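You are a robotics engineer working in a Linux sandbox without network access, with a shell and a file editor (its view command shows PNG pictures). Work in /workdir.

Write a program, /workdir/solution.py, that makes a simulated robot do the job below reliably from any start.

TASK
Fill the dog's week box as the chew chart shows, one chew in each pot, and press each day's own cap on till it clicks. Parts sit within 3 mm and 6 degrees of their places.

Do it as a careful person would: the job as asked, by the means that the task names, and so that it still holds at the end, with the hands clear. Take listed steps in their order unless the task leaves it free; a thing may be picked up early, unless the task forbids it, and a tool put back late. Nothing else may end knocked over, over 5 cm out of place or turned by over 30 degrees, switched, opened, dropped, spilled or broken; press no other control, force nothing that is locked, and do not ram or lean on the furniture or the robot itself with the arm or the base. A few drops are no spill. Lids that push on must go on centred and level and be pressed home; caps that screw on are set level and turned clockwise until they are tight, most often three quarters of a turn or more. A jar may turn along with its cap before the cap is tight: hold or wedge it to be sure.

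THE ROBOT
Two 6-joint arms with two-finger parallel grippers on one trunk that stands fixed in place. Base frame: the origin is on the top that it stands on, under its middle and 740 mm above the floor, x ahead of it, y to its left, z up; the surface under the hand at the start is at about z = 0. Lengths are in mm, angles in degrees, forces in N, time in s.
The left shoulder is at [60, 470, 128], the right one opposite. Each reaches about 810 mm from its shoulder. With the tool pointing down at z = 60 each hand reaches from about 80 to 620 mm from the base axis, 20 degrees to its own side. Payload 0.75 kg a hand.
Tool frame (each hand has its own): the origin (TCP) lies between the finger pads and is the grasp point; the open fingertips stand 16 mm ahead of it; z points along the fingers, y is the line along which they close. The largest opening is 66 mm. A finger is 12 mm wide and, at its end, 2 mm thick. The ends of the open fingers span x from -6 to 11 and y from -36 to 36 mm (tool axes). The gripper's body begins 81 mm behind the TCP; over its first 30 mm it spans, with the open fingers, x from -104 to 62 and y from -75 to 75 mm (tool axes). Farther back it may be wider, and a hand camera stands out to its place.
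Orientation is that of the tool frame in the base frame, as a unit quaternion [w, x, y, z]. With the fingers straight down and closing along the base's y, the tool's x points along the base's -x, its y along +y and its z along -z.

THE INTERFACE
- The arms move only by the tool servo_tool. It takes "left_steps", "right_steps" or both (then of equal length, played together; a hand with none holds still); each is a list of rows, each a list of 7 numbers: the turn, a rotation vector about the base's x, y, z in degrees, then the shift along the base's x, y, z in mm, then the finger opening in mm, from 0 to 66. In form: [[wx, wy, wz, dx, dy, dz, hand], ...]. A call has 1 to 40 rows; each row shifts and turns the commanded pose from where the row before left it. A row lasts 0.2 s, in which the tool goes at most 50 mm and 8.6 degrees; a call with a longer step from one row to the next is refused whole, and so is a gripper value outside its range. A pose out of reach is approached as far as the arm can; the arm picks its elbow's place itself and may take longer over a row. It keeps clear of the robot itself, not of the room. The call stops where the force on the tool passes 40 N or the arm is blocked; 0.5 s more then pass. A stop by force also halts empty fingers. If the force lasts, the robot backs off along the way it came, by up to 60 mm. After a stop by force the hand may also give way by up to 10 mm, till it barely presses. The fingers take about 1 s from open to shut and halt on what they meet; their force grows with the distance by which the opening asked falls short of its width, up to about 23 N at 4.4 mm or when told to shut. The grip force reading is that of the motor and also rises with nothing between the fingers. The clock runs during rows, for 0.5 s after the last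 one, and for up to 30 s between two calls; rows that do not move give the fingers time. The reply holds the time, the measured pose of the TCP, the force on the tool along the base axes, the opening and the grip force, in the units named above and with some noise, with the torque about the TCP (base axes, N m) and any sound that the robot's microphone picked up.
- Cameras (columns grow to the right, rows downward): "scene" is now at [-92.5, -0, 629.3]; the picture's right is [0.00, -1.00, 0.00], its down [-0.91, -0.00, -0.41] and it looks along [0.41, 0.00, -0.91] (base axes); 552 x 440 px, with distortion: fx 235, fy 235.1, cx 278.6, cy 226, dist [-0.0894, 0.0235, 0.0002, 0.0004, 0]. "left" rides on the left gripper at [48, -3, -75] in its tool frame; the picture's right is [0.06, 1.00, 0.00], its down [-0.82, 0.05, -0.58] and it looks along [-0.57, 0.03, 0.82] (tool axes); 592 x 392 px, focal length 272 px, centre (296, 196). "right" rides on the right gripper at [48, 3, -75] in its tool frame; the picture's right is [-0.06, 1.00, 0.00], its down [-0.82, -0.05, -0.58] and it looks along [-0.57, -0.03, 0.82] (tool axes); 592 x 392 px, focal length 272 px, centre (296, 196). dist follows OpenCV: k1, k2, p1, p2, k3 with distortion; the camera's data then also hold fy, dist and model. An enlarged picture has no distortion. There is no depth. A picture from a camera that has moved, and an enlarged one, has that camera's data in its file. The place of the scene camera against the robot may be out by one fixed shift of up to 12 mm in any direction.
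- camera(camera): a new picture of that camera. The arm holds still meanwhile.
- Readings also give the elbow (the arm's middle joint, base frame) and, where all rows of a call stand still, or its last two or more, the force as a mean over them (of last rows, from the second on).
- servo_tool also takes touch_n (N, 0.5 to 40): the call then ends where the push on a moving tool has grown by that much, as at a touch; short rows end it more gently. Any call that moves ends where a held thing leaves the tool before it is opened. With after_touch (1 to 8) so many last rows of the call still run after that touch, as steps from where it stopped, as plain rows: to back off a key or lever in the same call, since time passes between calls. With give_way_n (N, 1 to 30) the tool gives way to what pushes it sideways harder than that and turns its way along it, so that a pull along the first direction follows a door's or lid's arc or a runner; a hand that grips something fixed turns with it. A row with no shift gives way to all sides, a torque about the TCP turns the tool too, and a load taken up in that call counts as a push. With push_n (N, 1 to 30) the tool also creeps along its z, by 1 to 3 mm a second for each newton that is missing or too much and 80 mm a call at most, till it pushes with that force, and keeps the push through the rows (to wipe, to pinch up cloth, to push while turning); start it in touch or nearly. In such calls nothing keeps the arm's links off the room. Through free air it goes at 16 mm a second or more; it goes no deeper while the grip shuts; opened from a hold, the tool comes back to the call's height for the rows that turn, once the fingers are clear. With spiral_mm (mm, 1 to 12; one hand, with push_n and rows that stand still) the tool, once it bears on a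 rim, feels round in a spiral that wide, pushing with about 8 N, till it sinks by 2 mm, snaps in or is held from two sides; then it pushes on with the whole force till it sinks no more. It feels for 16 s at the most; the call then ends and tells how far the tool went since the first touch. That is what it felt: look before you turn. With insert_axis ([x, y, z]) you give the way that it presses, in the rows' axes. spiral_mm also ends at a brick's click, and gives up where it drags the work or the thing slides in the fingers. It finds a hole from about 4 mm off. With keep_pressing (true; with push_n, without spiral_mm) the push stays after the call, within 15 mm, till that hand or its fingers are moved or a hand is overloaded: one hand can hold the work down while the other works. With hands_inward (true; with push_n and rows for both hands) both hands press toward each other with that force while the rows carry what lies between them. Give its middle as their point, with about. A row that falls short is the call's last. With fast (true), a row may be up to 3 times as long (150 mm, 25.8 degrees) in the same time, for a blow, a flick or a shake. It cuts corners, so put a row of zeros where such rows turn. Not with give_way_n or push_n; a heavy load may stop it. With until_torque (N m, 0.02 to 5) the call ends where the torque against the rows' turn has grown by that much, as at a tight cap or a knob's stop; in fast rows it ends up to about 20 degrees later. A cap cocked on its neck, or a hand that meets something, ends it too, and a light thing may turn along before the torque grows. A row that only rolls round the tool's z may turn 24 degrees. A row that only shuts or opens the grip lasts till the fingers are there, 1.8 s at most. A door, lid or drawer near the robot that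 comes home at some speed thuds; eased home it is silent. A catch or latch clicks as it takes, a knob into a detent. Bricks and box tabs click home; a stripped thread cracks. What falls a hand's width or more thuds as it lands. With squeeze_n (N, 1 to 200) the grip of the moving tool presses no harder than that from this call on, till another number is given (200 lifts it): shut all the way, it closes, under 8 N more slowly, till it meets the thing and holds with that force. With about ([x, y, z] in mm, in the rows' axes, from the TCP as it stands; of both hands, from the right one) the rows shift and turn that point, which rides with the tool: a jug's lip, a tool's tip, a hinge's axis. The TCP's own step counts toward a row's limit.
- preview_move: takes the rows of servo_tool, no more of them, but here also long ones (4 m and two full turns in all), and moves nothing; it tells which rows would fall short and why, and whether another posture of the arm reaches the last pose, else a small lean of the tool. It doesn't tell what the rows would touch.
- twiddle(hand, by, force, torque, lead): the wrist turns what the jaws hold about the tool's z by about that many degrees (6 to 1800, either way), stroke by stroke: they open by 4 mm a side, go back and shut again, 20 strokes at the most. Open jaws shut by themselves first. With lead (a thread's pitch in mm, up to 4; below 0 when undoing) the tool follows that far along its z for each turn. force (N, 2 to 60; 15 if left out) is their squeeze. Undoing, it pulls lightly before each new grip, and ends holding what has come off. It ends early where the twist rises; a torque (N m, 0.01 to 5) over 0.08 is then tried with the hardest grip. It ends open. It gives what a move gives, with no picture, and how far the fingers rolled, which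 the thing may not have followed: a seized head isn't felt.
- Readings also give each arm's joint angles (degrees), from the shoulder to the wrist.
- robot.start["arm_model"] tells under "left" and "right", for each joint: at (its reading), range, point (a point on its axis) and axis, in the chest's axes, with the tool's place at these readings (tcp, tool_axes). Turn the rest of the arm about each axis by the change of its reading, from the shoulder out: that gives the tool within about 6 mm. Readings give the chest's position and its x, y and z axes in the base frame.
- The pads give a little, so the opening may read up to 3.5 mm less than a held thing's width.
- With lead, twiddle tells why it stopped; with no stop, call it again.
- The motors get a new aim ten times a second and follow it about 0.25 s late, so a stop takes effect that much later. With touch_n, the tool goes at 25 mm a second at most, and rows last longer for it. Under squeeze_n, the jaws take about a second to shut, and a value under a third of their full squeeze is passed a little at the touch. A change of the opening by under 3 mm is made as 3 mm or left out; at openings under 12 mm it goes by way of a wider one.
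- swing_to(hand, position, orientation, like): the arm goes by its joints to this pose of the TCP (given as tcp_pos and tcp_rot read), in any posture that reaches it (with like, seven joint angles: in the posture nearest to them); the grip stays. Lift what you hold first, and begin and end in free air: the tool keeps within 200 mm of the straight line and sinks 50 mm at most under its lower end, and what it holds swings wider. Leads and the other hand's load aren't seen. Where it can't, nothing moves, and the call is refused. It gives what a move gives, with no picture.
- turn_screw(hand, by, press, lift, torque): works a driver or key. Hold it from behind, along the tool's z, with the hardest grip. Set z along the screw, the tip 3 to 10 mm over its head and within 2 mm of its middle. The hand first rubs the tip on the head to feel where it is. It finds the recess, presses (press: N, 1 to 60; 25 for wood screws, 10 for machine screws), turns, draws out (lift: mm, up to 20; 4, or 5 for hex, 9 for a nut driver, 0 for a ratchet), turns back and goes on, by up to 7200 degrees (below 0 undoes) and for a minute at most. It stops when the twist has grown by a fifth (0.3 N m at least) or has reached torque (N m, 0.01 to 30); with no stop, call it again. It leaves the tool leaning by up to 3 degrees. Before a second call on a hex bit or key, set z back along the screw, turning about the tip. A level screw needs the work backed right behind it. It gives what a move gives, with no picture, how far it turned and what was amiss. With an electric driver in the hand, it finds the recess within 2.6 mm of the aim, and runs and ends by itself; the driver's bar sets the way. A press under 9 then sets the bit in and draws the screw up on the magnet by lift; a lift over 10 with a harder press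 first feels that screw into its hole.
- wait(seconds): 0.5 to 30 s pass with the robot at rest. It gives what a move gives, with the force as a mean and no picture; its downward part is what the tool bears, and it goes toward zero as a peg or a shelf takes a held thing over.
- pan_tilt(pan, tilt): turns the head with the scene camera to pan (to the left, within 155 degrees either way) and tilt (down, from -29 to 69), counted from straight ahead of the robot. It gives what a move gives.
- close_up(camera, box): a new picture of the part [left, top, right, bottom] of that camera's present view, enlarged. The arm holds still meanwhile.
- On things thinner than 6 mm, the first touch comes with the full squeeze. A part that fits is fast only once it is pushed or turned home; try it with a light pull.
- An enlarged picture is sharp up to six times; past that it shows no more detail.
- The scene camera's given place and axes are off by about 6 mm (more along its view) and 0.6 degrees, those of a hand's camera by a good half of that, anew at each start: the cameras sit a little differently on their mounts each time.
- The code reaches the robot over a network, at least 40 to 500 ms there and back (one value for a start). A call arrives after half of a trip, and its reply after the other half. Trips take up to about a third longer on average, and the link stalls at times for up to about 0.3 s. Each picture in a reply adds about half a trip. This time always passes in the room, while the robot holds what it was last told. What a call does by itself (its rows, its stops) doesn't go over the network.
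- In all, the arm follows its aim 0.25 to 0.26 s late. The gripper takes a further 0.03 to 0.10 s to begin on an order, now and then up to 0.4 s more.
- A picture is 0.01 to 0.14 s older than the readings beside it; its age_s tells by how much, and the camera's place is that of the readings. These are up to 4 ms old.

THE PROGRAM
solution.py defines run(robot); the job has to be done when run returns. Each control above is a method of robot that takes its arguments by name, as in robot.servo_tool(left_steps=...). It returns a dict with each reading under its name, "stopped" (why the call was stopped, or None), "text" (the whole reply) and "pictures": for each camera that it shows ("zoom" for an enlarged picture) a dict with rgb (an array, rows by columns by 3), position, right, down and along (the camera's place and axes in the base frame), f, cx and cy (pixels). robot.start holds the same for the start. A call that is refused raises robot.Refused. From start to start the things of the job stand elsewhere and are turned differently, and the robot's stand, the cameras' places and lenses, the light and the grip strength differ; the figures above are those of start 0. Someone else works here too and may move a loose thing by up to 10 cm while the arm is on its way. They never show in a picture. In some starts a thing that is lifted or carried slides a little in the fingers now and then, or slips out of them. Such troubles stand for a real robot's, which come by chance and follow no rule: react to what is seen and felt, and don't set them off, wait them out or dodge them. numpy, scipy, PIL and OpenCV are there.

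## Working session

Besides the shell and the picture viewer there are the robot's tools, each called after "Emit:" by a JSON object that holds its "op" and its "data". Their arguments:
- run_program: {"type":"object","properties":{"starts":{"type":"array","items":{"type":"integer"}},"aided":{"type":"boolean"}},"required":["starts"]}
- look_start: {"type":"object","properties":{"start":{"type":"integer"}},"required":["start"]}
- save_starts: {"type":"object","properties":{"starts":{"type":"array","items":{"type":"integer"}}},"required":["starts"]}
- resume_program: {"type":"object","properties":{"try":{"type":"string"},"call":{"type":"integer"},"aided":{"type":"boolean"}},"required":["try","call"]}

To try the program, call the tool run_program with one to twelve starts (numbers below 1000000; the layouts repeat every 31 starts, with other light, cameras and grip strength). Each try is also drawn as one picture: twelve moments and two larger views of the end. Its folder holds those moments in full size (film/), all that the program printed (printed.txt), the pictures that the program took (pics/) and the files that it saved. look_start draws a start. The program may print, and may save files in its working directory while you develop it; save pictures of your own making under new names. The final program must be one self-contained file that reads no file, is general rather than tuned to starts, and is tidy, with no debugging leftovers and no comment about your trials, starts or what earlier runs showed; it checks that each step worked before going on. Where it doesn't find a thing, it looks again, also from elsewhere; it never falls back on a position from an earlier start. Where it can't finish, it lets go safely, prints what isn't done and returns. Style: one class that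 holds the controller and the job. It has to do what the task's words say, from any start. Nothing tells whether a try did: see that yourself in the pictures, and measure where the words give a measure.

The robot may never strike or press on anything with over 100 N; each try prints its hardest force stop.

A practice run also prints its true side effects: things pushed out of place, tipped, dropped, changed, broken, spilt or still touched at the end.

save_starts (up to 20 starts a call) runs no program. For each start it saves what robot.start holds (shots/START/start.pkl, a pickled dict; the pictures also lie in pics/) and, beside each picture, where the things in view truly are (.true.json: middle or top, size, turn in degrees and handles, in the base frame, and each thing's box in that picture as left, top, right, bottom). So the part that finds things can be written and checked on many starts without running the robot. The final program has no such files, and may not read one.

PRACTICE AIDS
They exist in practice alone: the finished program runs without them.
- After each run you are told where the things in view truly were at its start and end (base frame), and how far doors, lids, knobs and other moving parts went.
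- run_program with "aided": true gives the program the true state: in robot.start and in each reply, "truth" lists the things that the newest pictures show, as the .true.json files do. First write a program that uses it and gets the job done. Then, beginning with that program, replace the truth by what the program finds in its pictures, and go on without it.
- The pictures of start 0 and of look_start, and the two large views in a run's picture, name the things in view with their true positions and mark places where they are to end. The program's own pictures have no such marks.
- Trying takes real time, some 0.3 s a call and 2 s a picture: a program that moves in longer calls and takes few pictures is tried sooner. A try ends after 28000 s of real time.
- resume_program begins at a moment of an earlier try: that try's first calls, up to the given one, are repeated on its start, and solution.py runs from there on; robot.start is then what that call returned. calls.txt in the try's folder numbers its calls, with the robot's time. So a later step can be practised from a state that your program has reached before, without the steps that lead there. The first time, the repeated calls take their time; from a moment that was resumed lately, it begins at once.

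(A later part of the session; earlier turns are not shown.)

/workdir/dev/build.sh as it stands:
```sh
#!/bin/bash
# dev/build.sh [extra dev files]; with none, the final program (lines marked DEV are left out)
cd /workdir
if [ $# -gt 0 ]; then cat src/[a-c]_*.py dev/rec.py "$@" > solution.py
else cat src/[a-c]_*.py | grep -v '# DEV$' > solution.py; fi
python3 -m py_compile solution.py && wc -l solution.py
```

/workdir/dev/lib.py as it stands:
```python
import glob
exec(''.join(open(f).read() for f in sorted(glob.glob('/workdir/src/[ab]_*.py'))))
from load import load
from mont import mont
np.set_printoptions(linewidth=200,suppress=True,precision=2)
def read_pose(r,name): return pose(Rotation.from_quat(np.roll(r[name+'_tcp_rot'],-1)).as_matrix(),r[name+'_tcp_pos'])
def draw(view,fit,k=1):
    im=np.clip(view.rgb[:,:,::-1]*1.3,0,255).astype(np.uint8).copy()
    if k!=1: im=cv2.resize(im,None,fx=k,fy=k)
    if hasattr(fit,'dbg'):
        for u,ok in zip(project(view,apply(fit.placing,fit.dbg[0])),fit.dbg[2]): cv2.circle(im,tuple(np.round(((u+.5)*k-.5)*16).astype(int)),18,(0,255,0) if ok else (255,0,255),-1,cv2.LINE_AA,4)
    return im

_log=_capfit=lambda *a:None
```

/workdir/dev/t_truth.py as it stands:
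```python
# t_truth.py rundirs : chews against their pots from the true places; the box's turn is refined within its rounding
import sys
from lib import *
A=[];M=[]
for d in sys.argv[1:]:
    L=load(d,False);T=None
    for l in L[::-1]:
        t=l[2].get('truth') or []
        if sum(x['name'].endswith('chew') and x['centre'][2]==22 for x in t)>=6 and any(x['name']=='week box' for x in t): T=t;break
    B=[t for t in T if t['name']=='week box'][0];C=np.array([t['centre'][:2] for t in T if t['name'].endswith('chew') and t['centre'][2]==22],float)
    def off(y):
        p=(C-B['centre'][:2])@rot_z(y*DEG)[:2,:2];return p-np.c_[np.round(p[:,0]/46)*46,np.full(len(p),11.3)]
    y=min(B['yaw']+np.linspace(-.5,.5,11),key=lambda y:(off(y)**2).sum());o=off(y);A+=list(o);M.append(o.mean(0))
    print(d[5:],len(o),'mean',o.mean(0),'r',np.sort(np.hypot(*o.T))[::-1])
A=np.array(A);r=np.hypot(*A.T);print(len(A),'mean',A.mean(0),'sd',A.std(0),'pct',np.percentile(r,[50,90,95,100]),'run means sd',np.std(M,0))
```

```bash
cd /workdir; ls runs | tail -12; cd dev; python3 t_truth.py ../runs/030_start*/ 2>&1 | cut -c1-200; cd ..; grep -H "TROUBLE\|STOPPED\|CRASH" runs/030_start*/dev.txt | cut -c1-160; grep -h SOUND runs/030_start*/dev.txt | sed 's/\[[0-9]*\] //' | sort | uniq -c
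```

```text
030_start232
030_start235
030_start236
030_start237
030_start238
030_start239
030_start240
030_start241
030_start242
030_start243
030_start244
030_start245
ns/030_start232/ 7 mean [0.67 0.12] r [1.4  1.37 1.28 0.82 0.46 0.38 0.36]
ns/030_start235/ 7 mean [0.32 0.04] r [1.22 0.92 0.85 0.71 0.53 0.4  0.29]
ns/030_start236/ 7 mean [0.22 0.71] r [1.52 1.38 1.35 0.92 0.86 0.37 0.36]
ns/030_start237/ 7 mean [0.6  0.39] r [2.   1.48 1.48 1.14 0.77 0.57 0.56]
ns/030_start238/ 7 mean [0.06 0.06] r [1.28 0.85 0.75 0.74 0.64 0.54 0.11]
ns/030_start239/ 7 mean [0.19 0.33] r [1.06 0.93 0.83 0.79 0.78 0.53 0.47]
ns/030_start240/ 7 mean [-0.16  0.42] r [1.6  1.53 1.28 1.16 0.68 0.67 0.67]
ns/030_start241/ 7 mean [0.08 0.62] r [2.31 1.85 1.68 1.27 1.2  0.98 0.97]
ns/030_start242/ 7 mean [0.7  0.29] r [1.88 1.33 1.27 1.   0.97 0.73 0.59]
ns/030_start243/ 7 mean [-0.43 -0.16] r [1.37 1.12 0.93 0.89 0.44 0.31 0.13]
ns/030_start244/ 7 mean [0.77 0.69] r [2.53 1.69 1.32 1.22 0.81 0.79 0.54]
ns/030_start245/ 7 mean [-0.04  0.56] r [1.51 1.27 1.1  1.1  1.02 0.95 0.71]
84 mean [0.25 0.34] sd [0.78 0.66] pct [0.93 1.52 1.82 2.53] run means sd [0.36 0.27]
runs/030_start238/dev.txt:[249] TROUBLE the joint chew is not where it was
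runs/030_start240/dev.txt:[278] TROUBLE the joint chew is not where it was
runs/030_start244/dev.txt:[106] TROUBLE the skin chew is not where it was
     84 SOUND snap
```

```bash
cd /workdir; for a in 238:249 240:278 244:106; do s=${a%:*}; n=${a#*:}; echo "== $a"; grep -n "" runs/030_start$s/dev.txt | awk -F'[][]' -v n=$n '$2>=n-12 && $2<=n+14' | cut -d: -f2- | grep "SURVEY\|plan\|TROUBLE\|fit " | cut -c1-260; done; for s in 238 240 244; do echo $s; grep -i -h "moved\|someone" runs/030_start$s/printed.txt; done
```

```text
== 238:249
[239] fit wood 0.87
[247] scene fit wood 0.71
[247] scene fit grey 0.67
[247] SURVEY box [336.72 -66.82] 97.42 pots fjsj--- filled [0, 1, 2, 3] capped [] loose sun(392,-316) mon(500,-394) tue(132,-5) wed(276,-366) thu(215,-71) fri(192,-353) sat(294,-528) ski(308,224) joi(332,265) joi(306,315)
[247] plan 4 joint chew 0.63 left [306.78 315.92  18.5   -0.52   0.17] [319.57 -22.67  43.5   -1.18   0.17] True
[249] fit joint 0.0
[249] fit joint 0.0
[249] TROUBLE the joint chew is not where it was
[257] scene fit wood 0.71
[257] scene fit grey 0.67
[257] SURVEY box [336.75 -66.82] 97.42 pots fjsj--- filled [0, 1, 2, 3] capped [] loose sun(392,-316) mon(500,-394) tue(132,-5) wed(276,-367) thu(215,-71) fri(192,-353) sat(294,-528) ski(309,224) joi(360,287) joi(332,265)
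[257] plan 4 joint chew 0.75 left [332.97 265.86  18.5    0.26   0.17] [319.61 -22.67  43.5   -1.18   0.17] True
[261] fit joint 0.94
[263] fit joint 1.0
== 240:278
[266] fit wood 0.92
[274] scene fit wood 0.81
[274] scene fit grey 0.72
[274] SURVEY box [333.88 -36.47] -92.14 pots --sjjsj filled [2, 3, 4, 5, 6] capped [] loose sun(156,-68) mon(456,-246) tue(185,-185) wed(401,-473) thu(297,-264) fri(136,-317) sat(459,-354) fle(237,279) joi(270,310)
[274] plan 1 joint chew 0.17 left [270.77 310.81  18.5    0.     0.  ] [348.6   55.04  43.5   -1.08   0.  ] True
[276] fit joint 0.9
[278] fit joint 0.0
[278] fit joint 0.0
[278] fit joint 0.0
[278] fit joint 0.0
[278] TROUBLE the joint chew is not where it was
[286] scene fit wood 0.8
[286] scene fit grey 0.71
[286] SURVEY box [333.84 -36.47] -92.14 pots --sjjsj filled [2, 3, 4, 5, 6] capped [] loose sun(156,-68) mon(456,-246) tue(185,-185) wed(401,-473) thu(296,-264) fri(136,-317) sat(458,-354) fle(237,279) joi(309,349)
[286] plan 1 joint chew 0.17 left [309.01 349.89  18.5   -0.26   0.  ] [348.56  55.04  43.5   -1.08   0.  ] True
[290] fit joint 0.94
[292] fit joint 0.97
== 244:106
[104] scene fit wood 0.83
[104] scene fit grey 0.68
[104] SURVEY box [323.   -81.01] -83.15 pots ------j filled [6] capped [] loose sun(274,-333) mon(173,-118) tue(171,-312) wed(492,-344) thu(446,-257) fri(83,-150) sat(453,-513) fle(178,262) ski(146,217) ski(139,-22) joi(269,262) joi(224,265) joi(194,218)
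[104] plan 5 skin chew 0.04 right [139.71 -22.29  14.5    1.31   0.  ] [ 345.19 -171.01   43.5     0.9     0.  ] True
[106] fit skin 0.0
[106] fit skin 0.0
[106] TROUBLE the skin chew is not where it was
[114] scene fit wood 0.82
[114] scene fit grey 0.68
[114] SURVEY box [323.   -81.01] -83.16 pots ------j filled [6] capped [] loose sun(274,-333) mon(173,-118) tue(171,-312) wed(492,-344) thu(446,-257) fri(83,-150) sat(453,-513) fle(178,262) ski(146,217) ski(74,-3) joi(268,262) joi(224,265) joi(193,218)
[114] plan 5 skin chew 1.2 right [74.23 -3.19 14.5   0.   -0.17] [ 345.17 -171.01   43.5     0.9    -0.17] True
[118] fit skin 0.89
[120] fit skin 0.86
238
240
244
```

```bash
cd /workdir; dev/build.sh; cp solution.py final_c.py; grep -n "DEV\|_log\|_DBG\|_surveyed\|_capfit\|truth\|open(" solution.py; awk 'length>120' solution.py | wc -l; python3 -m pyflakes solution.py 2>&1 | head; sed -n 205,725p solution.py
```

```text
1606 solution.py
0
python3.13: No module named pyflakes
    beside = np.hypot(np.maximum(np.abs(local.real) - half_x, 0), np.maximum(np.abs(local.imag) - half_y, 0)) - radius
    return beside, (points[:, 2] - top - slope * local.imag) / np.hypot(1, slope)


# ---------------------------------------------------------------- shapes

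def ring(radius, z, sides=48, middle=(0, 0)):
    angles = np.arange(sides) * 2 * np.pi / sides
    return np.c_[middle[0] + radius * np.cos(angles), middle[1] + radius * np.sin(angles), np.full(sides, z)]


def rounded(half, corner, z, middle=(0, 0)):
    """The border of a level rectangle with rounded corners."""
    arc = ring(corner, z, 24) @ rot_z(np.pi / 24).T
    arc[:, :2] += np.sign(arc[:, :2]) * (np.array(half) - corner) + middle
    return arc


def pot_middle(day, z=POT_TOP):
    return np.array([(day - 3) * POT_PITCH, POT_Y, z])


def cap_shape():
    """A cap with the middle of its lower edge at the origin."""
    return np.vstack([ring(CAP_RADIUS, 0), ring(CAP_RADIUS, HEIGHT - 1.5), ring(CAP_RADIUS - 1.5, HEIGHT)])


def chew_shape(kind, lying):
    """A chew with the middle of its foot at the origin and a flat side or, if it lies, an end facing y."""
    sides, width, corner = CHEWS[kind]

    def level(z, inset):
        arcs = ring(corner - inset, z, 24) @ rot_z(np.pi / 24).T
        bearings = (np.floor((np.arange(24) + 0.5) * sides / 24 - sides / 4) + sides / 4 + 0.5) * 2 * np.pi / sides
        reach = (width / 2 - corner) / np.cos(np.pi / sides)
        return arcs + reach * np.c_[np.cos(bearings), np.sin(bearings), 0 * bearings]
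    fillet = ((0, 1.9), (0.55, 0.55), (1.9, 0))
    points = np.vstack([level(z, inset) for edge, inset in fillet for z in (edge, HEIGHT - edge)])
    return points[:, [0, 2, 1]] + (0, -HEIGHT / 2, width / 2) if lying else points


def loose_shape(thing):
    return cap_shape() if thing.kind == "cap" else chew_shape(thing.colour, thing.lying)


def on_chart(points):
    """Points of the sheet (from its top left corner, right and down) in the chart's frame."""
    points = np.asarray(points, float)
    up = CHART_SIZE[1] - points[..., 1]
    return np.stack([points[..., 0] - CHART_SIZE[0] / 2, up * np.sin(CHART_LEAN), 2 + up * np.cos(CHART_LEAN)], -1)


def chart_row(day):
    return 57 + 36.85 * day


def chart_parts():
    sheet = on_chart([(x, y) for x in (0, CHART_SIZE[0]) for y in (0, CHART_SIZE[1])])
    labels = [(on_chart(rounded((41.5, 15.2), 7, 0, (58.2, chart_row(day)))), DAYS[day]) for day in range(7)]
    return [(sheet, "grey")] + labels


def fingertip_outline(side, opening):
    """The corners of a fingertip's outline as the hand's camera sees it."""
    corners = np.array([(11.5, 9.8, 2), (8.7, 1.85, 16), (8.7, 0, 16), (-1.2, 0, 16), (-6.2, 0.85, 2)])
    return (corners + (0, opening / 2, 0)) * (1, side, 1)


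def finger_edges(opening):
    """Points along the outer edges of both fingertips."""
    return np.array([(x, side * (opening / 2 + 1.85 + 0.57 * back), 16 - back) for back in np.arange(0, 14, 0.25)
                     for side in (-1, 1) for x in (-1.2 - 0.36 * back, 8.7 + 0.2 * back)])


def finger_shapes(side, opening):
    """A finger and the links beside it."""
    root, links = (np.array([(x, y + opening / 2, z) for x, z in ((near, -40), (-25, -49)) for y in ys]) * (1, side, 1)
                   for near, ys in ((20, (5, 29)), (25, (20, 70))))
    return np.vstack([fingertip_outline(side, opening), root]), links


def box_parts(eye, capped=()):
    """The week box as convex (points, colour) parts, those first that are covered when seen from eye."""
    board = [rounded((BOARD_HALF[0] - inset, BOARD_HALF[1] - inset), 4 - inset, z)
             for z, inset in ((0, 2), (2, 0), (BOARD_TOP - 2.4, 0), (BOARD_TOP - 1, 0.6), (BOARD_TOP - 0.4, 2))]
    sides = [(x, y, z) for x in np.linspace(-160, 160, 9) for y in (-BOARD_HALF[1], BOARD_HALF[1]) for z in (2, 12)]
    parts = [(np.vstack(board + [sides]), "wood")]
    parts += [(rounded((20, 10), 5, BOARD_TOP, (pot_middle(day)[0], LABEL_Y)), DAYS[day]) for day in range(7)]
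    for day in sorted(range(7), key=lambda day: -abs(pot_middle(day)[0] - eye[0])):
        levels = ((POT_RADIUS, BOARD_TOP - 0.4), (POT_RADIUS, POT_TOP - 0.7), (POT_RADIUS - 0.7, POT_TOP))
        parts.append((np.vstack([ring(r, z, 48, pot_middle(day)) for r, z in levels]), "grey"))
        if day in capped:
            parts.append((cap_shape() + pot_middle(day, CAP_SEAT), DAYS[day]))
    return parts


# ---------------------------------------------------------------- pictures

def tint(rgb):
    """A colour without its brightness, so that shadows do not change it."""
    rgb = np.asarray(rgb, np.float32)
    red, green, blue = rgb[..., 0], rgb[..., 1], rgb[..., 2]
    total = red + green + blue + 10
    return np.stack([(red - green) / total, (red + green - 2 * blue) / (1.73 * total)], -1)


def likeness(tints, colour, glare=0.0):
    """How well the tints agree with a colour, from 0 to 1; glare may take that share of its saturation."""
    hue, least, most = COLOURS[colour]
    least *= 1 - glare
    along, aside = np.moveaxis(tints @ rot_z(hue * DEG)[:2, :2].astype(np.float32), -1, 0)
    paler, deeper = np.maximum(least - along, 0) / max(0.3 * least, 0.025), np.maximum(along - most, 0) / 0.04
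    return np.exp(-(paler ** 2 + deeper ** 2 + (aside / (0.035 + 0.07 * np.abs(along))) ** 2) / 2)


def white_balance(picture):
    """Channel gains that give the mat, the commonest green in the picture, its colour in white light."""
    pixels = cv2.blur(picture["rgb"].astype(np.float32), (5, 5))[::3, ::3].reshape(-1, 3)
    pixels = pixels[(pixels[:, 1] > 40) & (pixels[:, 1] < 115) & (pixels[:, 1] > 1.1 * pixels[:, 0])]
    tints, middle = tint(pixels), tint(MAT)
    for spread in (0.06, 0.04, 0.025, 0.02, 0.02):
        weights = np.exp(-((tints - middle) ** 2).sum(1) / (2 * spread ** 2))
        middle = weights @ tints / weights.sum()
    gains = np.array(MAT) / (weights @ pixels)
    return (gains / gains.mean()).astype(np.float32)


def make_view(picture, gains):
    rgb = picture["rgb"] * gains
    return SimpleNamespace(rgb=rgb, tints=tint(cv2.GaussianBlur(rgb, (0, 0), 0.8)), f=picture["f"],
                           centre=np.array([picture["cx"], picture["cy"]]) - 0.5,
                           size=np.array(rgb.shape[1::-1]), pose=picture_pose(picture), covers=[])


def join_tiles(tiles):
    """One wide picture from enlarged parts of a camera's view."""
    size, f, centre = (1440, 800), 600.0, (720.0, 460.0)
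    wide = dict(tiles[0], f=f, cx=centre[0], cy=centre[1])
    total, weights = np.zeros((*size[::-1], 3), np.float32), np.full((*size[::-1], 1), 1e-6, np.float32)

    def lens(picture):
        inner = np.array([[picture["f"], 0, picture["cx"] - 0.5], [0, picture["f"], picture["cy"] - 0.5], [0, 0, 1]])
        return inner @ picture_pose(picture)[:3, :3].T
    for tile in tiles:
        rows, columns = (np.minimum(np.arange(count), np.arange(count)[::-1]) for count in tile["rgb"].shape[:2])
        weight = np.minimum.outer(rows, columns).astype(np.float32)[..., None] ** 2
        warp = lens(wide) @ np.linalg.inv(lens(tile))
        total += cv2.warpPerspective(tile["rgb"] * weight, warp, size)
        weights += cv2.warpPerspective(weight, warp, size)[..., None]
    return dict(wide, rgb=total / weights)


def project(view, points):
    """Pixels of points that are given in the camera's frame."""
    return points[..., :2] / np.maximum(points[..., 2:], 1) * view.f + view.centre


def sample(image, pixels, outside=0.0):
    pixels = np.asarray(pixels, np.float32)
    return cv2.remap(image, pixels[..., 0], pixels[..., 1], cv2.INTER_LINEAR, borderValue=(outside,) * 4)


def silhouette(view, points):
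    """Those of the points (camera frame) that make up the outline, clockwise, and their pixels."""
    points = points[points[:, 2] > 12]
    if len(points) < 3:
        return points[:0], np.zeros((0, 2))
    pixels = project(view, points)
    order = cv2.convexHull(pixels.astype(np.float32), returnPoints=False).ravel()
    return points[order], pixels[order]


def paint(view, shapes):
    """For each pixel the number of the last shape (camera frame) that covers it, else -1."""
    owner = np.full(view.size[::-1], -1, np.int16)
    for number, points in enumerate(shapes):
        pixels = silhouette(view, points)[1]
        if len(pixels) > 2:
            cv2.fillConvexPoly(owner, np.round(pixels * 4).astype(np.int32), number, shift=2)
    return owner


def visible_border(view, parts, placing, covers, spacing):
    """Points (parts' frame) on the visible borders between colours, their outward normals and parts."""
    shapes = [apply(placing, points) for points, _ in parts]
    owner = paint(view, shapes + list(covers))
    colours = np.array([colour for _, colour in parts] + [""] * (len(covers) + 1))
    found = [(np.zeros((0, 3)), np.zeros((0, 2)), np.zeros(0, int))]
    for number, shape in enumerate(shapes):
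        corners, pixels = silhouette(view, shape)
        if len(corners) < 3:
            continue
        sides = np.roll(pixels, -1, 0) - pixels
        lengths = np.hypot(*sides.T) + 1e-9
        marks = np.arange(0, lengths.sum(), spacing)
        side = np.minimum(np.searchsorted(np.cumsum(lengths), marks), len(sides) - 1)
        share = (1 - (np.cumsum(lengths)[side] - marks) / lengths[side])[:, None]
        first, second = corners[side], np.roll(corners, -1, 0)[side]
        share = share * first[:, 2:] / (share * first[:, 2:] + (1 - share) * second[:, 2:])
        points = first + share * (second - first)
        normals = sides[side][:, ::-1] * (1, -1) / lengths[side, None]
        at = project(view, points)
        keep = ((at > 5) & (at < view.size - 6)).all(1)
        points, normals, at = points[keep], normals[keep], at[keep]
        within, beyond = (owner[tuple(np.round(at + reach * normals).astype(int).T[::-1])] for reach in (-2.5, 3.5))
        keep = (within == number) & (beyond < number) & (colours[beyond] != colours[number])
        found.append((points[keep], normals[keep], np.full(keep.sum(), number)))
    points, normals, numbers = (np.concatenate(column) for column in zip(*found))
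    return apply(inv(placing), points), normals, numbers


def find_edges(view, pixels, normals, colours, reach):
    """How far along each normal its colour ends, and how clearly (0 to 1)."""
    band = 7
    offsets = np.arange(-2 * reach - band, 2 * reach + band + 1) / 2
    lines = pixels[:, None] + offsets[:, None] * normals[:, None]
    across = normals[:, None, ::-1] * (1, -1)
    rgb = sum(sample(view.rgb, lines + side * across) for side in (-1, 0, 1)) / 3
    tints = tint(gaussian_filter1d(rgb, 1.0, axis=1))
    like = np.zeros(tints.shape[:2], np.float32)
    for colour in set(colours):
        like[colours == colour] = likeness(tints[colours == colour], colour)
    like = uniform_filter1d(like, band, axis=1)
    drop = like[:, :-band - 1] - like[:, band + 1:]
    places = offsets[(band + 1) // 2:-(band + 1) // 2]
    best = (drop * np.exp(-(places / reach) ** 2 / 2)).argmax(1)
    rows = np.arange(len(best))
    slope = np.linalg.norm(gaussian_filter1d(rgb, 1.6, axis=1, order=1), axis=2)
    near = np.abs(offsets - places[best, None]) <= 2
    peak = np.clip((slope * near).argmax(1), 1, len(offsets) - 2)
    before, top, after = slope[rows, peak - 1], slope[rows, peak], slope[rows, peak + 1]
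    between = np.clip((before - after) / np.minimum(2 * (before - 2 * top + after), -1e-6), -1, 1)
    return offsets[peak] + between / 2, drop[rows, best] * ((top >= before) & (top >= after))


def fit_outline(view, parts, placing, expected, spread, covers, reaches, spacing=4.0):
    """Move the parts from their placing in the camera's frame till their outlines lie on colour borders.

    spread is the covariance of the step from the expected placing, in the parts' frame. The result holds the
    new placing, what the picture alone tells about such a step (weight) and the share of the outline found.
    """
    colours = np.array([colour for _, colour in parts])
    prior = np.linalg.inv(spread)
    for reach in reaches:
        points, normals, numbers = visible_border(view, parts, placing, covers, spacing)
        if len(points) < 12:
            return SimpleNamespace(placing=expected, weight=np.zeros((6, 6)), share=0.0)
        pixels = project(view, apply(placing, points))
        offsets, clarity = find_edges(view, pixels, normals, colours[numbers], reach)
        edges = pixels + offsets[:, None] * normals
        for scale in (reach / 1.5, reach / 2.5, reach / 4, reach / 5):
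            seen = apply(placing, points)
            misses = ((edges - project(view, seen)) * normals).sum(1)
            pull = np.c_[normals, -(normals * seen[:, :2]).sum(1) / seen[:, 2]] * view.f / seen[:, 2:]
            pull = pull @ placing[:3, :3]
            slopes = np.c_[pull, np.cross(points, pull)]
            trust = np.clip(2.5 * clarity - 0.4, 0, 1) / (1 + (misses / scale) ** 2) ** 2
            weight = (slopes.T * trust) @ slopes / 2.5
            strayed = step_of(inv(expected) @ placing)
            step = np.linalg.solve(weight + prior, slopes.T @ (trust * misses) / 2.5 - prior @ strayed)
            placing = placing @ small_pose(step)
    found = (clarity > 0.25) & (np.abs(misses) < np.maximum(1.3, 0.45 * view.f / seen[:, 2]))
    labels = clarity[np.isin(colours[numbers], DAYS)] > 0.25
    share = min(found.mean(), 1.5 * (labels.sum() + 5) / (len(labels) + 5))
    return SimpleNamespace(placing=placing, weight=weight, share=share)


def fit_cap(view, colour, expected, shifts, tilts):
    """The placing near the expected one at which a cap's rims lie on edges and its top has its colour.

    shifts and tilts tell how far it may be off. Its wall mirrors what is round it, so edges of any kind count.
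    """
    rims = np.vstack([ring(CAP_RADIUS - 1.5, HEIGHT, 64), ring(CAP_RADIUS, HEIGHT - 1.5, 40), ring(CAP_RADIUS, 0, 40)])
    pixels = project(view, apply(expected, rims))
    along = project(view, apply(expected, rims @ rot_z(0.01).T)) - pixels
    facing = (rims[:, :2] * (inv(expected)[:3, 3] - rims)[:, :2]).sum(1) > 0
    covered = cv2.dilate(paint(view, view.covers), np.ones((7, 7))).astype(np.float32)
    keep = (facing | (rims[:, 2] > 0)) & (sample(covered, pixels[None])[0] == -1)
    if keep.sum() < 20:
        return SimpleNamespace(placing=expected, score=0.0, found=False)
    down, right = (along[keep] * (-1, 1) / np.linalg.norm(along[keep], axis=1)[:, None]).T
    rows, columns = np.gradient(cv2.GaussianBlur(view.rgb, (0, 0), 0.8), axis=(0, 1))
    energy = np.dstack([(columns * columns).sum(2), (columns * rows).sum(2), (rows * rows).sum(2)])
    energy = energy / (energy[..., :1] + energy[..., 2:] + 150)
    face = likeness(view.tints, colour, 0.5).astype(np.float32)
    top, points = expected @ pose(place=(0, 0, HEIGHT)), np.vstack([ring(18, HEIGHT, 24), rims[keep]]) - (0, 0, HEIGHT)
    spread = np.r_[shifts, np.array(tilts) * DEG, 1e-4]
    random, middle, doubt = np.random.default_rng(0), np.zeros(6), np.diag(spread ** 2)
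    for blur in (4, 3, 2, 2, 1.4, 1.4, 1, 0.6, 0.6, 0.3, 0.3):
        steps = random.multivariate_normal(middle, doubt, 600)
        tried = points @ Rotation.from_rotvec(steps[:, 3:]).as_matrix().transpose(0, 2, 1) + steps[:, None, :3]
        pixels = project(view, apply(top, tried))
        edges = sample(cv2.GaussianBlur(energy, (0, 0), blur), pixels[:, 24:])
        edges = (edges * np.c_[right ** 2, 2 * right * down, down ** 2]).sum(2).mean(1)
        within = sample(face, pixels[:, :24]).mean(1)
        unlikely = 0.003 * np.log1p((3 * steps / spread) ** 2).sum(1) + 0.008 * ((steps / spread)[:, 3:5] ** 2).sum(1)
        best = np.argsort(edges + 0.3 * within - unlikely)[-50:]
        middle, doubt = steps[best].mean(0), 1.5 * np.cov(steps[best].T)
    placing = top @ small_pose(middle) @ pose(place=(0, 0, -HEIGHT))
    edges, within = edges[best].mean(), within[best].mean()
    return SimpleNamespace(placing=placing, score=edges + 0.3 * within, found=edges > 0.3 and within > 0.7)


def find_cap(view, colour, rough):
    """Fit a cap that lies near this placing, at any height and slant."""
    tilts = [(0, 0, 0), *ring(28 * DEG, 0, 6)]
    starts = [rough @ pose(place=(0, 0, HEIGHT)) @ pose(rot(tilt)) @ pose(place=(0, 0, -HEIGHT)) for tilt in tilts]
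    fits = [fit_cap(view, colour, start, (9, 9, 9), (10, 10)) for start in starts]
    fits.sort(key=lambda fit: -fit.score)
    fits = [fit_cap(view, colour, fit.placing, (2, 2, 4), (5, 5)) for fit in fits[:3]]
    return max(fits, key=lambda fit: fit.score)


def colour_maps(view, colours, blur):
    return {colour: cv2.GaussianBlur(likeness(view.tints, colour).astype(np.float32), (0, 0), blur)
            for colour in colours}


def border_scores(view, maps, parts, placing, covers, steps, band):
    """For each small step from a placing, how well the parts' colours end within band pixels of their borders."""
    points, normals, numbers = visible_border(view, parts, placing, covers, 6.0 if len(parts) > 1 else 3.0)
    if len(points) < 12:
        return np.full(len(steps), -1.0)
    colours = np.array([colour for _, colour in parts])[numbers]
    pixels = project(view, apply(placing, points + steps[:, None, :3] + np.cross(steps[:, None, 3:], points)))
    return sum(side * sample(maps[colour], (pixels - band * side * normals)[:, colours == colour]).sum(1)
               for colour in set(colours) for side in (1, -1)) / len(points)


def best_shift(view, parts, placing, covers, reach, turns):
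    """The placing, shifted and turned in the parts' xy plane, at which their colours end at their borders."""
    line = np.linspace(-reach, reach, 21)
    steps = np.array([(x, y, 0, 0, 0, 0) for x in line for y in line])
    maps = colour_maps(view, {colour for _, colour in parts}, 1.2)
    placings = [placing @ pose(rot_z(turn)) for turn in turns]
    scores = np.array([border_scores(view, maps, parts, turned, covers, steps, 2.5) for turned in placings])
    turn, step = np.unravel_index(scores.argmax(), scores.shape)
    return placings[turn] @ small_pose(steps[step]) if scores.max() > 0 else placing


def best_step(view, parts, placing, covers, spread):
    """The step from a placing, likely by this covariance, after which the parts' colours end at their borders."""
    random, steps = np.random.default_rng(0), np.zeros((1, 6))
    for scale, band in ((1.4, 9), (0.6, 7), (0.3, 5), (0.15, 4), (0.08, 3)):
        steps = random.choice(steps, 1500) + scale * random.multivariate_normal(np.zeros(6), spread, 1500)
        maps = colour_maps(view, {colour for _, colour in parts}, band / 2)
        scores = border_scores(view, maps, parts, placing, covers, steps, band)
        steps = steps[np.argsort(scores - 0.004 * (steps @ np.linalg.inv(spread) * steps).sum(1))[-15:]]
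    return steps[-1]


def search_table(view, probes, xs, ys, yaws):
    """The pose on the table at which the probes (points, colour, weight) best show their colours."""
    maps, best = colour_maps(view, {colour for _, colour, _ in probes}, 2.0), (-np.inf, None)
    places = np.array([(x, y, 0) for x in xs for y in ys])
    for yaw in yaws:
        scores = 0
        for points, colour, weight in probes:
            pixels = project(view, apply(inv(view.pose), points @ rot_z(yaw).T + places[:, None]))
            scores += weight * sample(maps[colour], pixels).mean(1)
        if scores.max() > best[0]:
            best = (scores.max(), pose(rot_z(yaw), places[scores.argmax()]))
    return best[1]


def level_pose(found, z=0.0):
    return pose(rot_z(yaw_of(found)), [*found[:2, 3], z])


def refine_on_table(view, parts, rough, least=0.4):
    """The pose near a rough one at which the parts fit a wide view, at the height that their size gives."""
    placing, spread = inv(view.pose) @ level_pose(rough), np.diag(np.r_[10, 10, 10, 0.4 * DEG, 0.4 * DEG, 4 * DEG] ** 2)
    fit = fit_outline(view, parts, placing, placing, spread, [], (10, 6, 4, 3))
    found = view.pose @ fit.placing
    return level_pose(found, found[2, 3]) if fit.share > least else None


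def find_box(view, capped, last=None):
    """The week box's pose; it is looked for where it was last seen, then on the whole table."""
    def refine(rough, least):
        return refine_on_table(view, box_parts(apply(inv(rough), view.pose[:3, 3]), capped), rough, least)

    found = None if last is None else refine(last, 0.62)
    if found is not None:
        return found
    label = np.array([(x, y, BOARD_TOP) for x in (-14, 0, 14) for y in (LABEL_Y - 7, LABEL_Y + 6)])
    board = [(x, y) for x in np.linspace(-161, 161, 8) for y in (-38, 36)]
    board += [(x, y) for x in (-165, 165) for y in (-20, 0, 20)]
    probes = [(np.c_[board, np.full(len(board), BOARD_TOP)], "wood", 5)]
    for day in range(7):
        probes.append((label + pot_middle(day) * (1, 0, 0), DAYS[day], 0.5 if day in capped else 1))
        if day in capped:
            probes.append((ring(15, CAP_SEAT + HEIGHT, 6, pot_middle(day)), DAYS[day], 1))
    rough = search_table(view, probes, np.arange(40, 560, 8), np.arange(-400, 400, 8), np.arange(0, 360, 5) * DEG)
    return refine(rough, 0.4)


def find_chart(view):
    probes = [(on_chart([(x, chart_row(day) + y) for x in (24, 92) for y in (-8, 8)]), DAYS[day], 1)
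              for day in range(7)]
    probes.append((on_chart([(x, y) for x in (110, 410) for y in (10, 150, 290)]), "grey", 4))
    rough = search_table(view, probes, np.arange(300, 720, 8), np.arange(-400, 400, 8), np.arange(-140, -39, 4) * DEG)
    return refine_on_table(view, chart_parts(), rough)


def chew_shown(view, points):
    """Which chew's colour these world points have, if any."""
    tints = sample(view.tints, project(view, apply(inv(view.pose), points))[None])[0]
    shares = {kind: likeness(tints, kind).mean() for kind in CHEWS}
    kind = max(shares, key=shares.get)
    return kind if shares[kind] > 0.3 else None


def read_chart(view, chart):
    """Each day's chew, by the symbol beside the day's label."""
    return [chew_shown(view, apply(chart, on_chart(ring(6, 0, 12, (135, chart_row(day)))))) for day in range(7)]


def from_above(view, level, half, covers):
    """The view laid on the xy plane of a pose, at 2 mm a pixel, without what the covers (camera frame) hide."""
    xs, ys = np.meshgrid(*(np.arange(-reach, reach, 2.0) for reach in half))
    points = apply(level, np.dstack([xs, ys, 0 * xs]))
    pixels = project(view, apply(inv(view.pose), points))
    free = (paint(view, covers) < 0).astype(np.float32)[..., None]
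    return SimpleNamespace(tints=sample(view.tints * free, pixels), points=points,
                           brightness=sample(view.rgb * free, pixels).mean(2))


def news(above, before):
    """A view from above with all left blank that looks as it did before."""
    lighter = np.log((above.brightness + 20) / (before.brightness + 20))
    change = np.hypot(np.linalg.norm(above.tints - before.tints, axis=2) / 0.07, (lighter - np.median(lighter)) / 0.3)
    changed = cv2.morphologyEx((change > 1).astype(np.uint8), cv2.MORPH_OPEN, np.ones((3, 3), np.uint8))
    changed = cv2.morphologyEx(changed, cv2.MORPH_CLOSE, np.ones((9, 9), np.uint8))
    return SimpleNamespace(tints=above.tints * changed[..., None], points=above.points)


def on_mat(above):
    """A view from above with all left blank that lies beyond the table."""
    mat = (likeness(above.tints, "mat") > 0.5).astype(np.uint8)
    mat = cv2.morphologyEx(mat, cv2.MORPH_OPEN, np.ones((15, 15), np.uint8))
    if mat.any():
        cv2.fillConvexPoly(mat, cv2.convexHull(cv2.findNonZero(mat)), 1)
    return SimpleNamespace(tints=above.tints * mat[..., None], points=above.points, brightness=above.brightness * mat)


def split_blob(pixels, count):
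    """Split a blob's pixels into so many equal parts along its length."""
    spread = pixels - pixels.mean(0)
    return np.array_split(pixels[np.argsort(spread @ np.linalg.eigh(spread.T @ spread)[1][:, -1])], count)


def find_spots(above, colour):
    """Places of things of this colour and size in a view from above, the likeliest first."""
    area = 400 if colour in CHEWS else 1900
    like = likeness(above.tints, colour)
    mask = cv2.morphologyEx((like > 0.5).astype(np.uint8), cv2.MORPH_CLOSE, np.ones((3, 3), np.uint8))
    spots = []
    for outline in cv2.findContours(mask, cv2.RETR_EXTERNAL, cv2.CHAIN_APPROX_SIMPLE)[0]:
        if cv2.contourArea(outline) * 4 < 0.15 * area:
            continue
        blob = np.argwhere(cv2.fillConvexPoly(np.zeros_like(mask), cv2.convexHull(outline), 1))
        for part in split_blob(blob, 2 if colour in CHEWS and 4 * len(blob) > 1.8 * area else 1):
            inside, sides = tuple(part.T), np.array(cv2.minAreaRect(part.astype(np.int32))[1]) + 1
            roundness = min(1, 1.5 * sides.min() / sides.max())
            quality = like[inside].mean() * np.exp(-np.log(4 * len(part) / area) ** 2) * roundness
            if quality > 0.2:
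                spots.append((quality, above.points[inside].mean(0)))
    return [place for _, place in sorted(spots, key=lambda spot: -spot[0])]


def find_dish(above):
    white = (likeness(above.tints, "grey") > 0.5) & (above.brightness > 85)
    mask = cv2.morphologyEx(white.astype(np.uint8), cv2.MORPH_CLOSE, np.ones((5, 5), np.uint8))
    outlines = cv2.findContours(mask, cv2.RETR_EXTERNAL, cv2.CHAIN_APPROX_SIMPLE)[0]
    for outline in sorted(outlines, key=cv2.contourArea)[::-1]:
        middle, sides, angle = cv2.minAreaRect(above.points[outline[:, 0, 1], outline[:, 0, 0], :2].astype(np.float32))
        if np.abs(np.sort(sides)[::-1] - 2 * np.array(DISH_HALF)).max() < 35:
            return pose(rot_z((angle + 90 * (sides[0] < sides[1])) * DEG), [*middle, 0])
    return None


def match_corners(view, corners, reach):
    """The shift in pixels that lays a line through these corners on edges, and how strong those are."""
    slopes = np.gradient(cv2.GaussianBlur(np.log(view.rgb + 25), (0, 0), 1.0), axis=(0, 1))
    patches = []
    for first, second in zip(corners, corners[1:]):
        length = np.linalg.norm(second - first)
        along = (second - first) / length
        edges = np.tanh(4 * np.linalg.norm(slopes[1] * along[1] - slopes[0] * along[0], axis=2)).astype(np.float32)
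        patches += [cv2.getRectSubPix(edges, (2 * reach + 1,) * 2, tuple(first + way * along))
                    for way in np.arange(0.5, length, 1.5)]
    scores = np.mean(patches, 0)
    row, column = np.unravel_index(scores[1:-1, 1:-1].argmax(), (2 * reach - 1,) * 2)
    peak = scores[row:row + 3, column:column + 3]
    between = [(a - c) / (2 * (a - 2 * b + c) - 1e-9) for a, b, c in (peak[1], peak[:, 1])]
    return np.array([column, row]) + 1 + np.clip(between, -1, 1) - reach, peak[1, 1]


def find_fingers(view, placing, opening):
    """The shift of the tool from this placing in the camera's frame, and how far to trust it."""
    slopes, misses, strengths = [], [], []
    for side in (-1, 1):
        corners = apply(placing, fingertip_outline(side, opening))
        pixels = project(view, corners)
        shift, strength = match_corners(view, pixels, int(0.08 * view.f))
        slopes.append(np.c_[np.eye(2), (view.centre - pixels[2] - shift) / view.f])
        misses.append(-slopes[-1] @ corners[2])
        strengths.append(strength)
    shift, left_over = np.linalg.lstsq(np.vstack(slopes), np.concatenate(misses), rcond=None)[:2]
    return shift, min(strengths) ** 2 / (1 + left_over.sum() ** 2)


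# ---------------------------------------------------------------- the controller and the job

def require(condition, trouble):
    if not condition:
        raise RuntimeError(trouble)


def make_arm(start, name):
```

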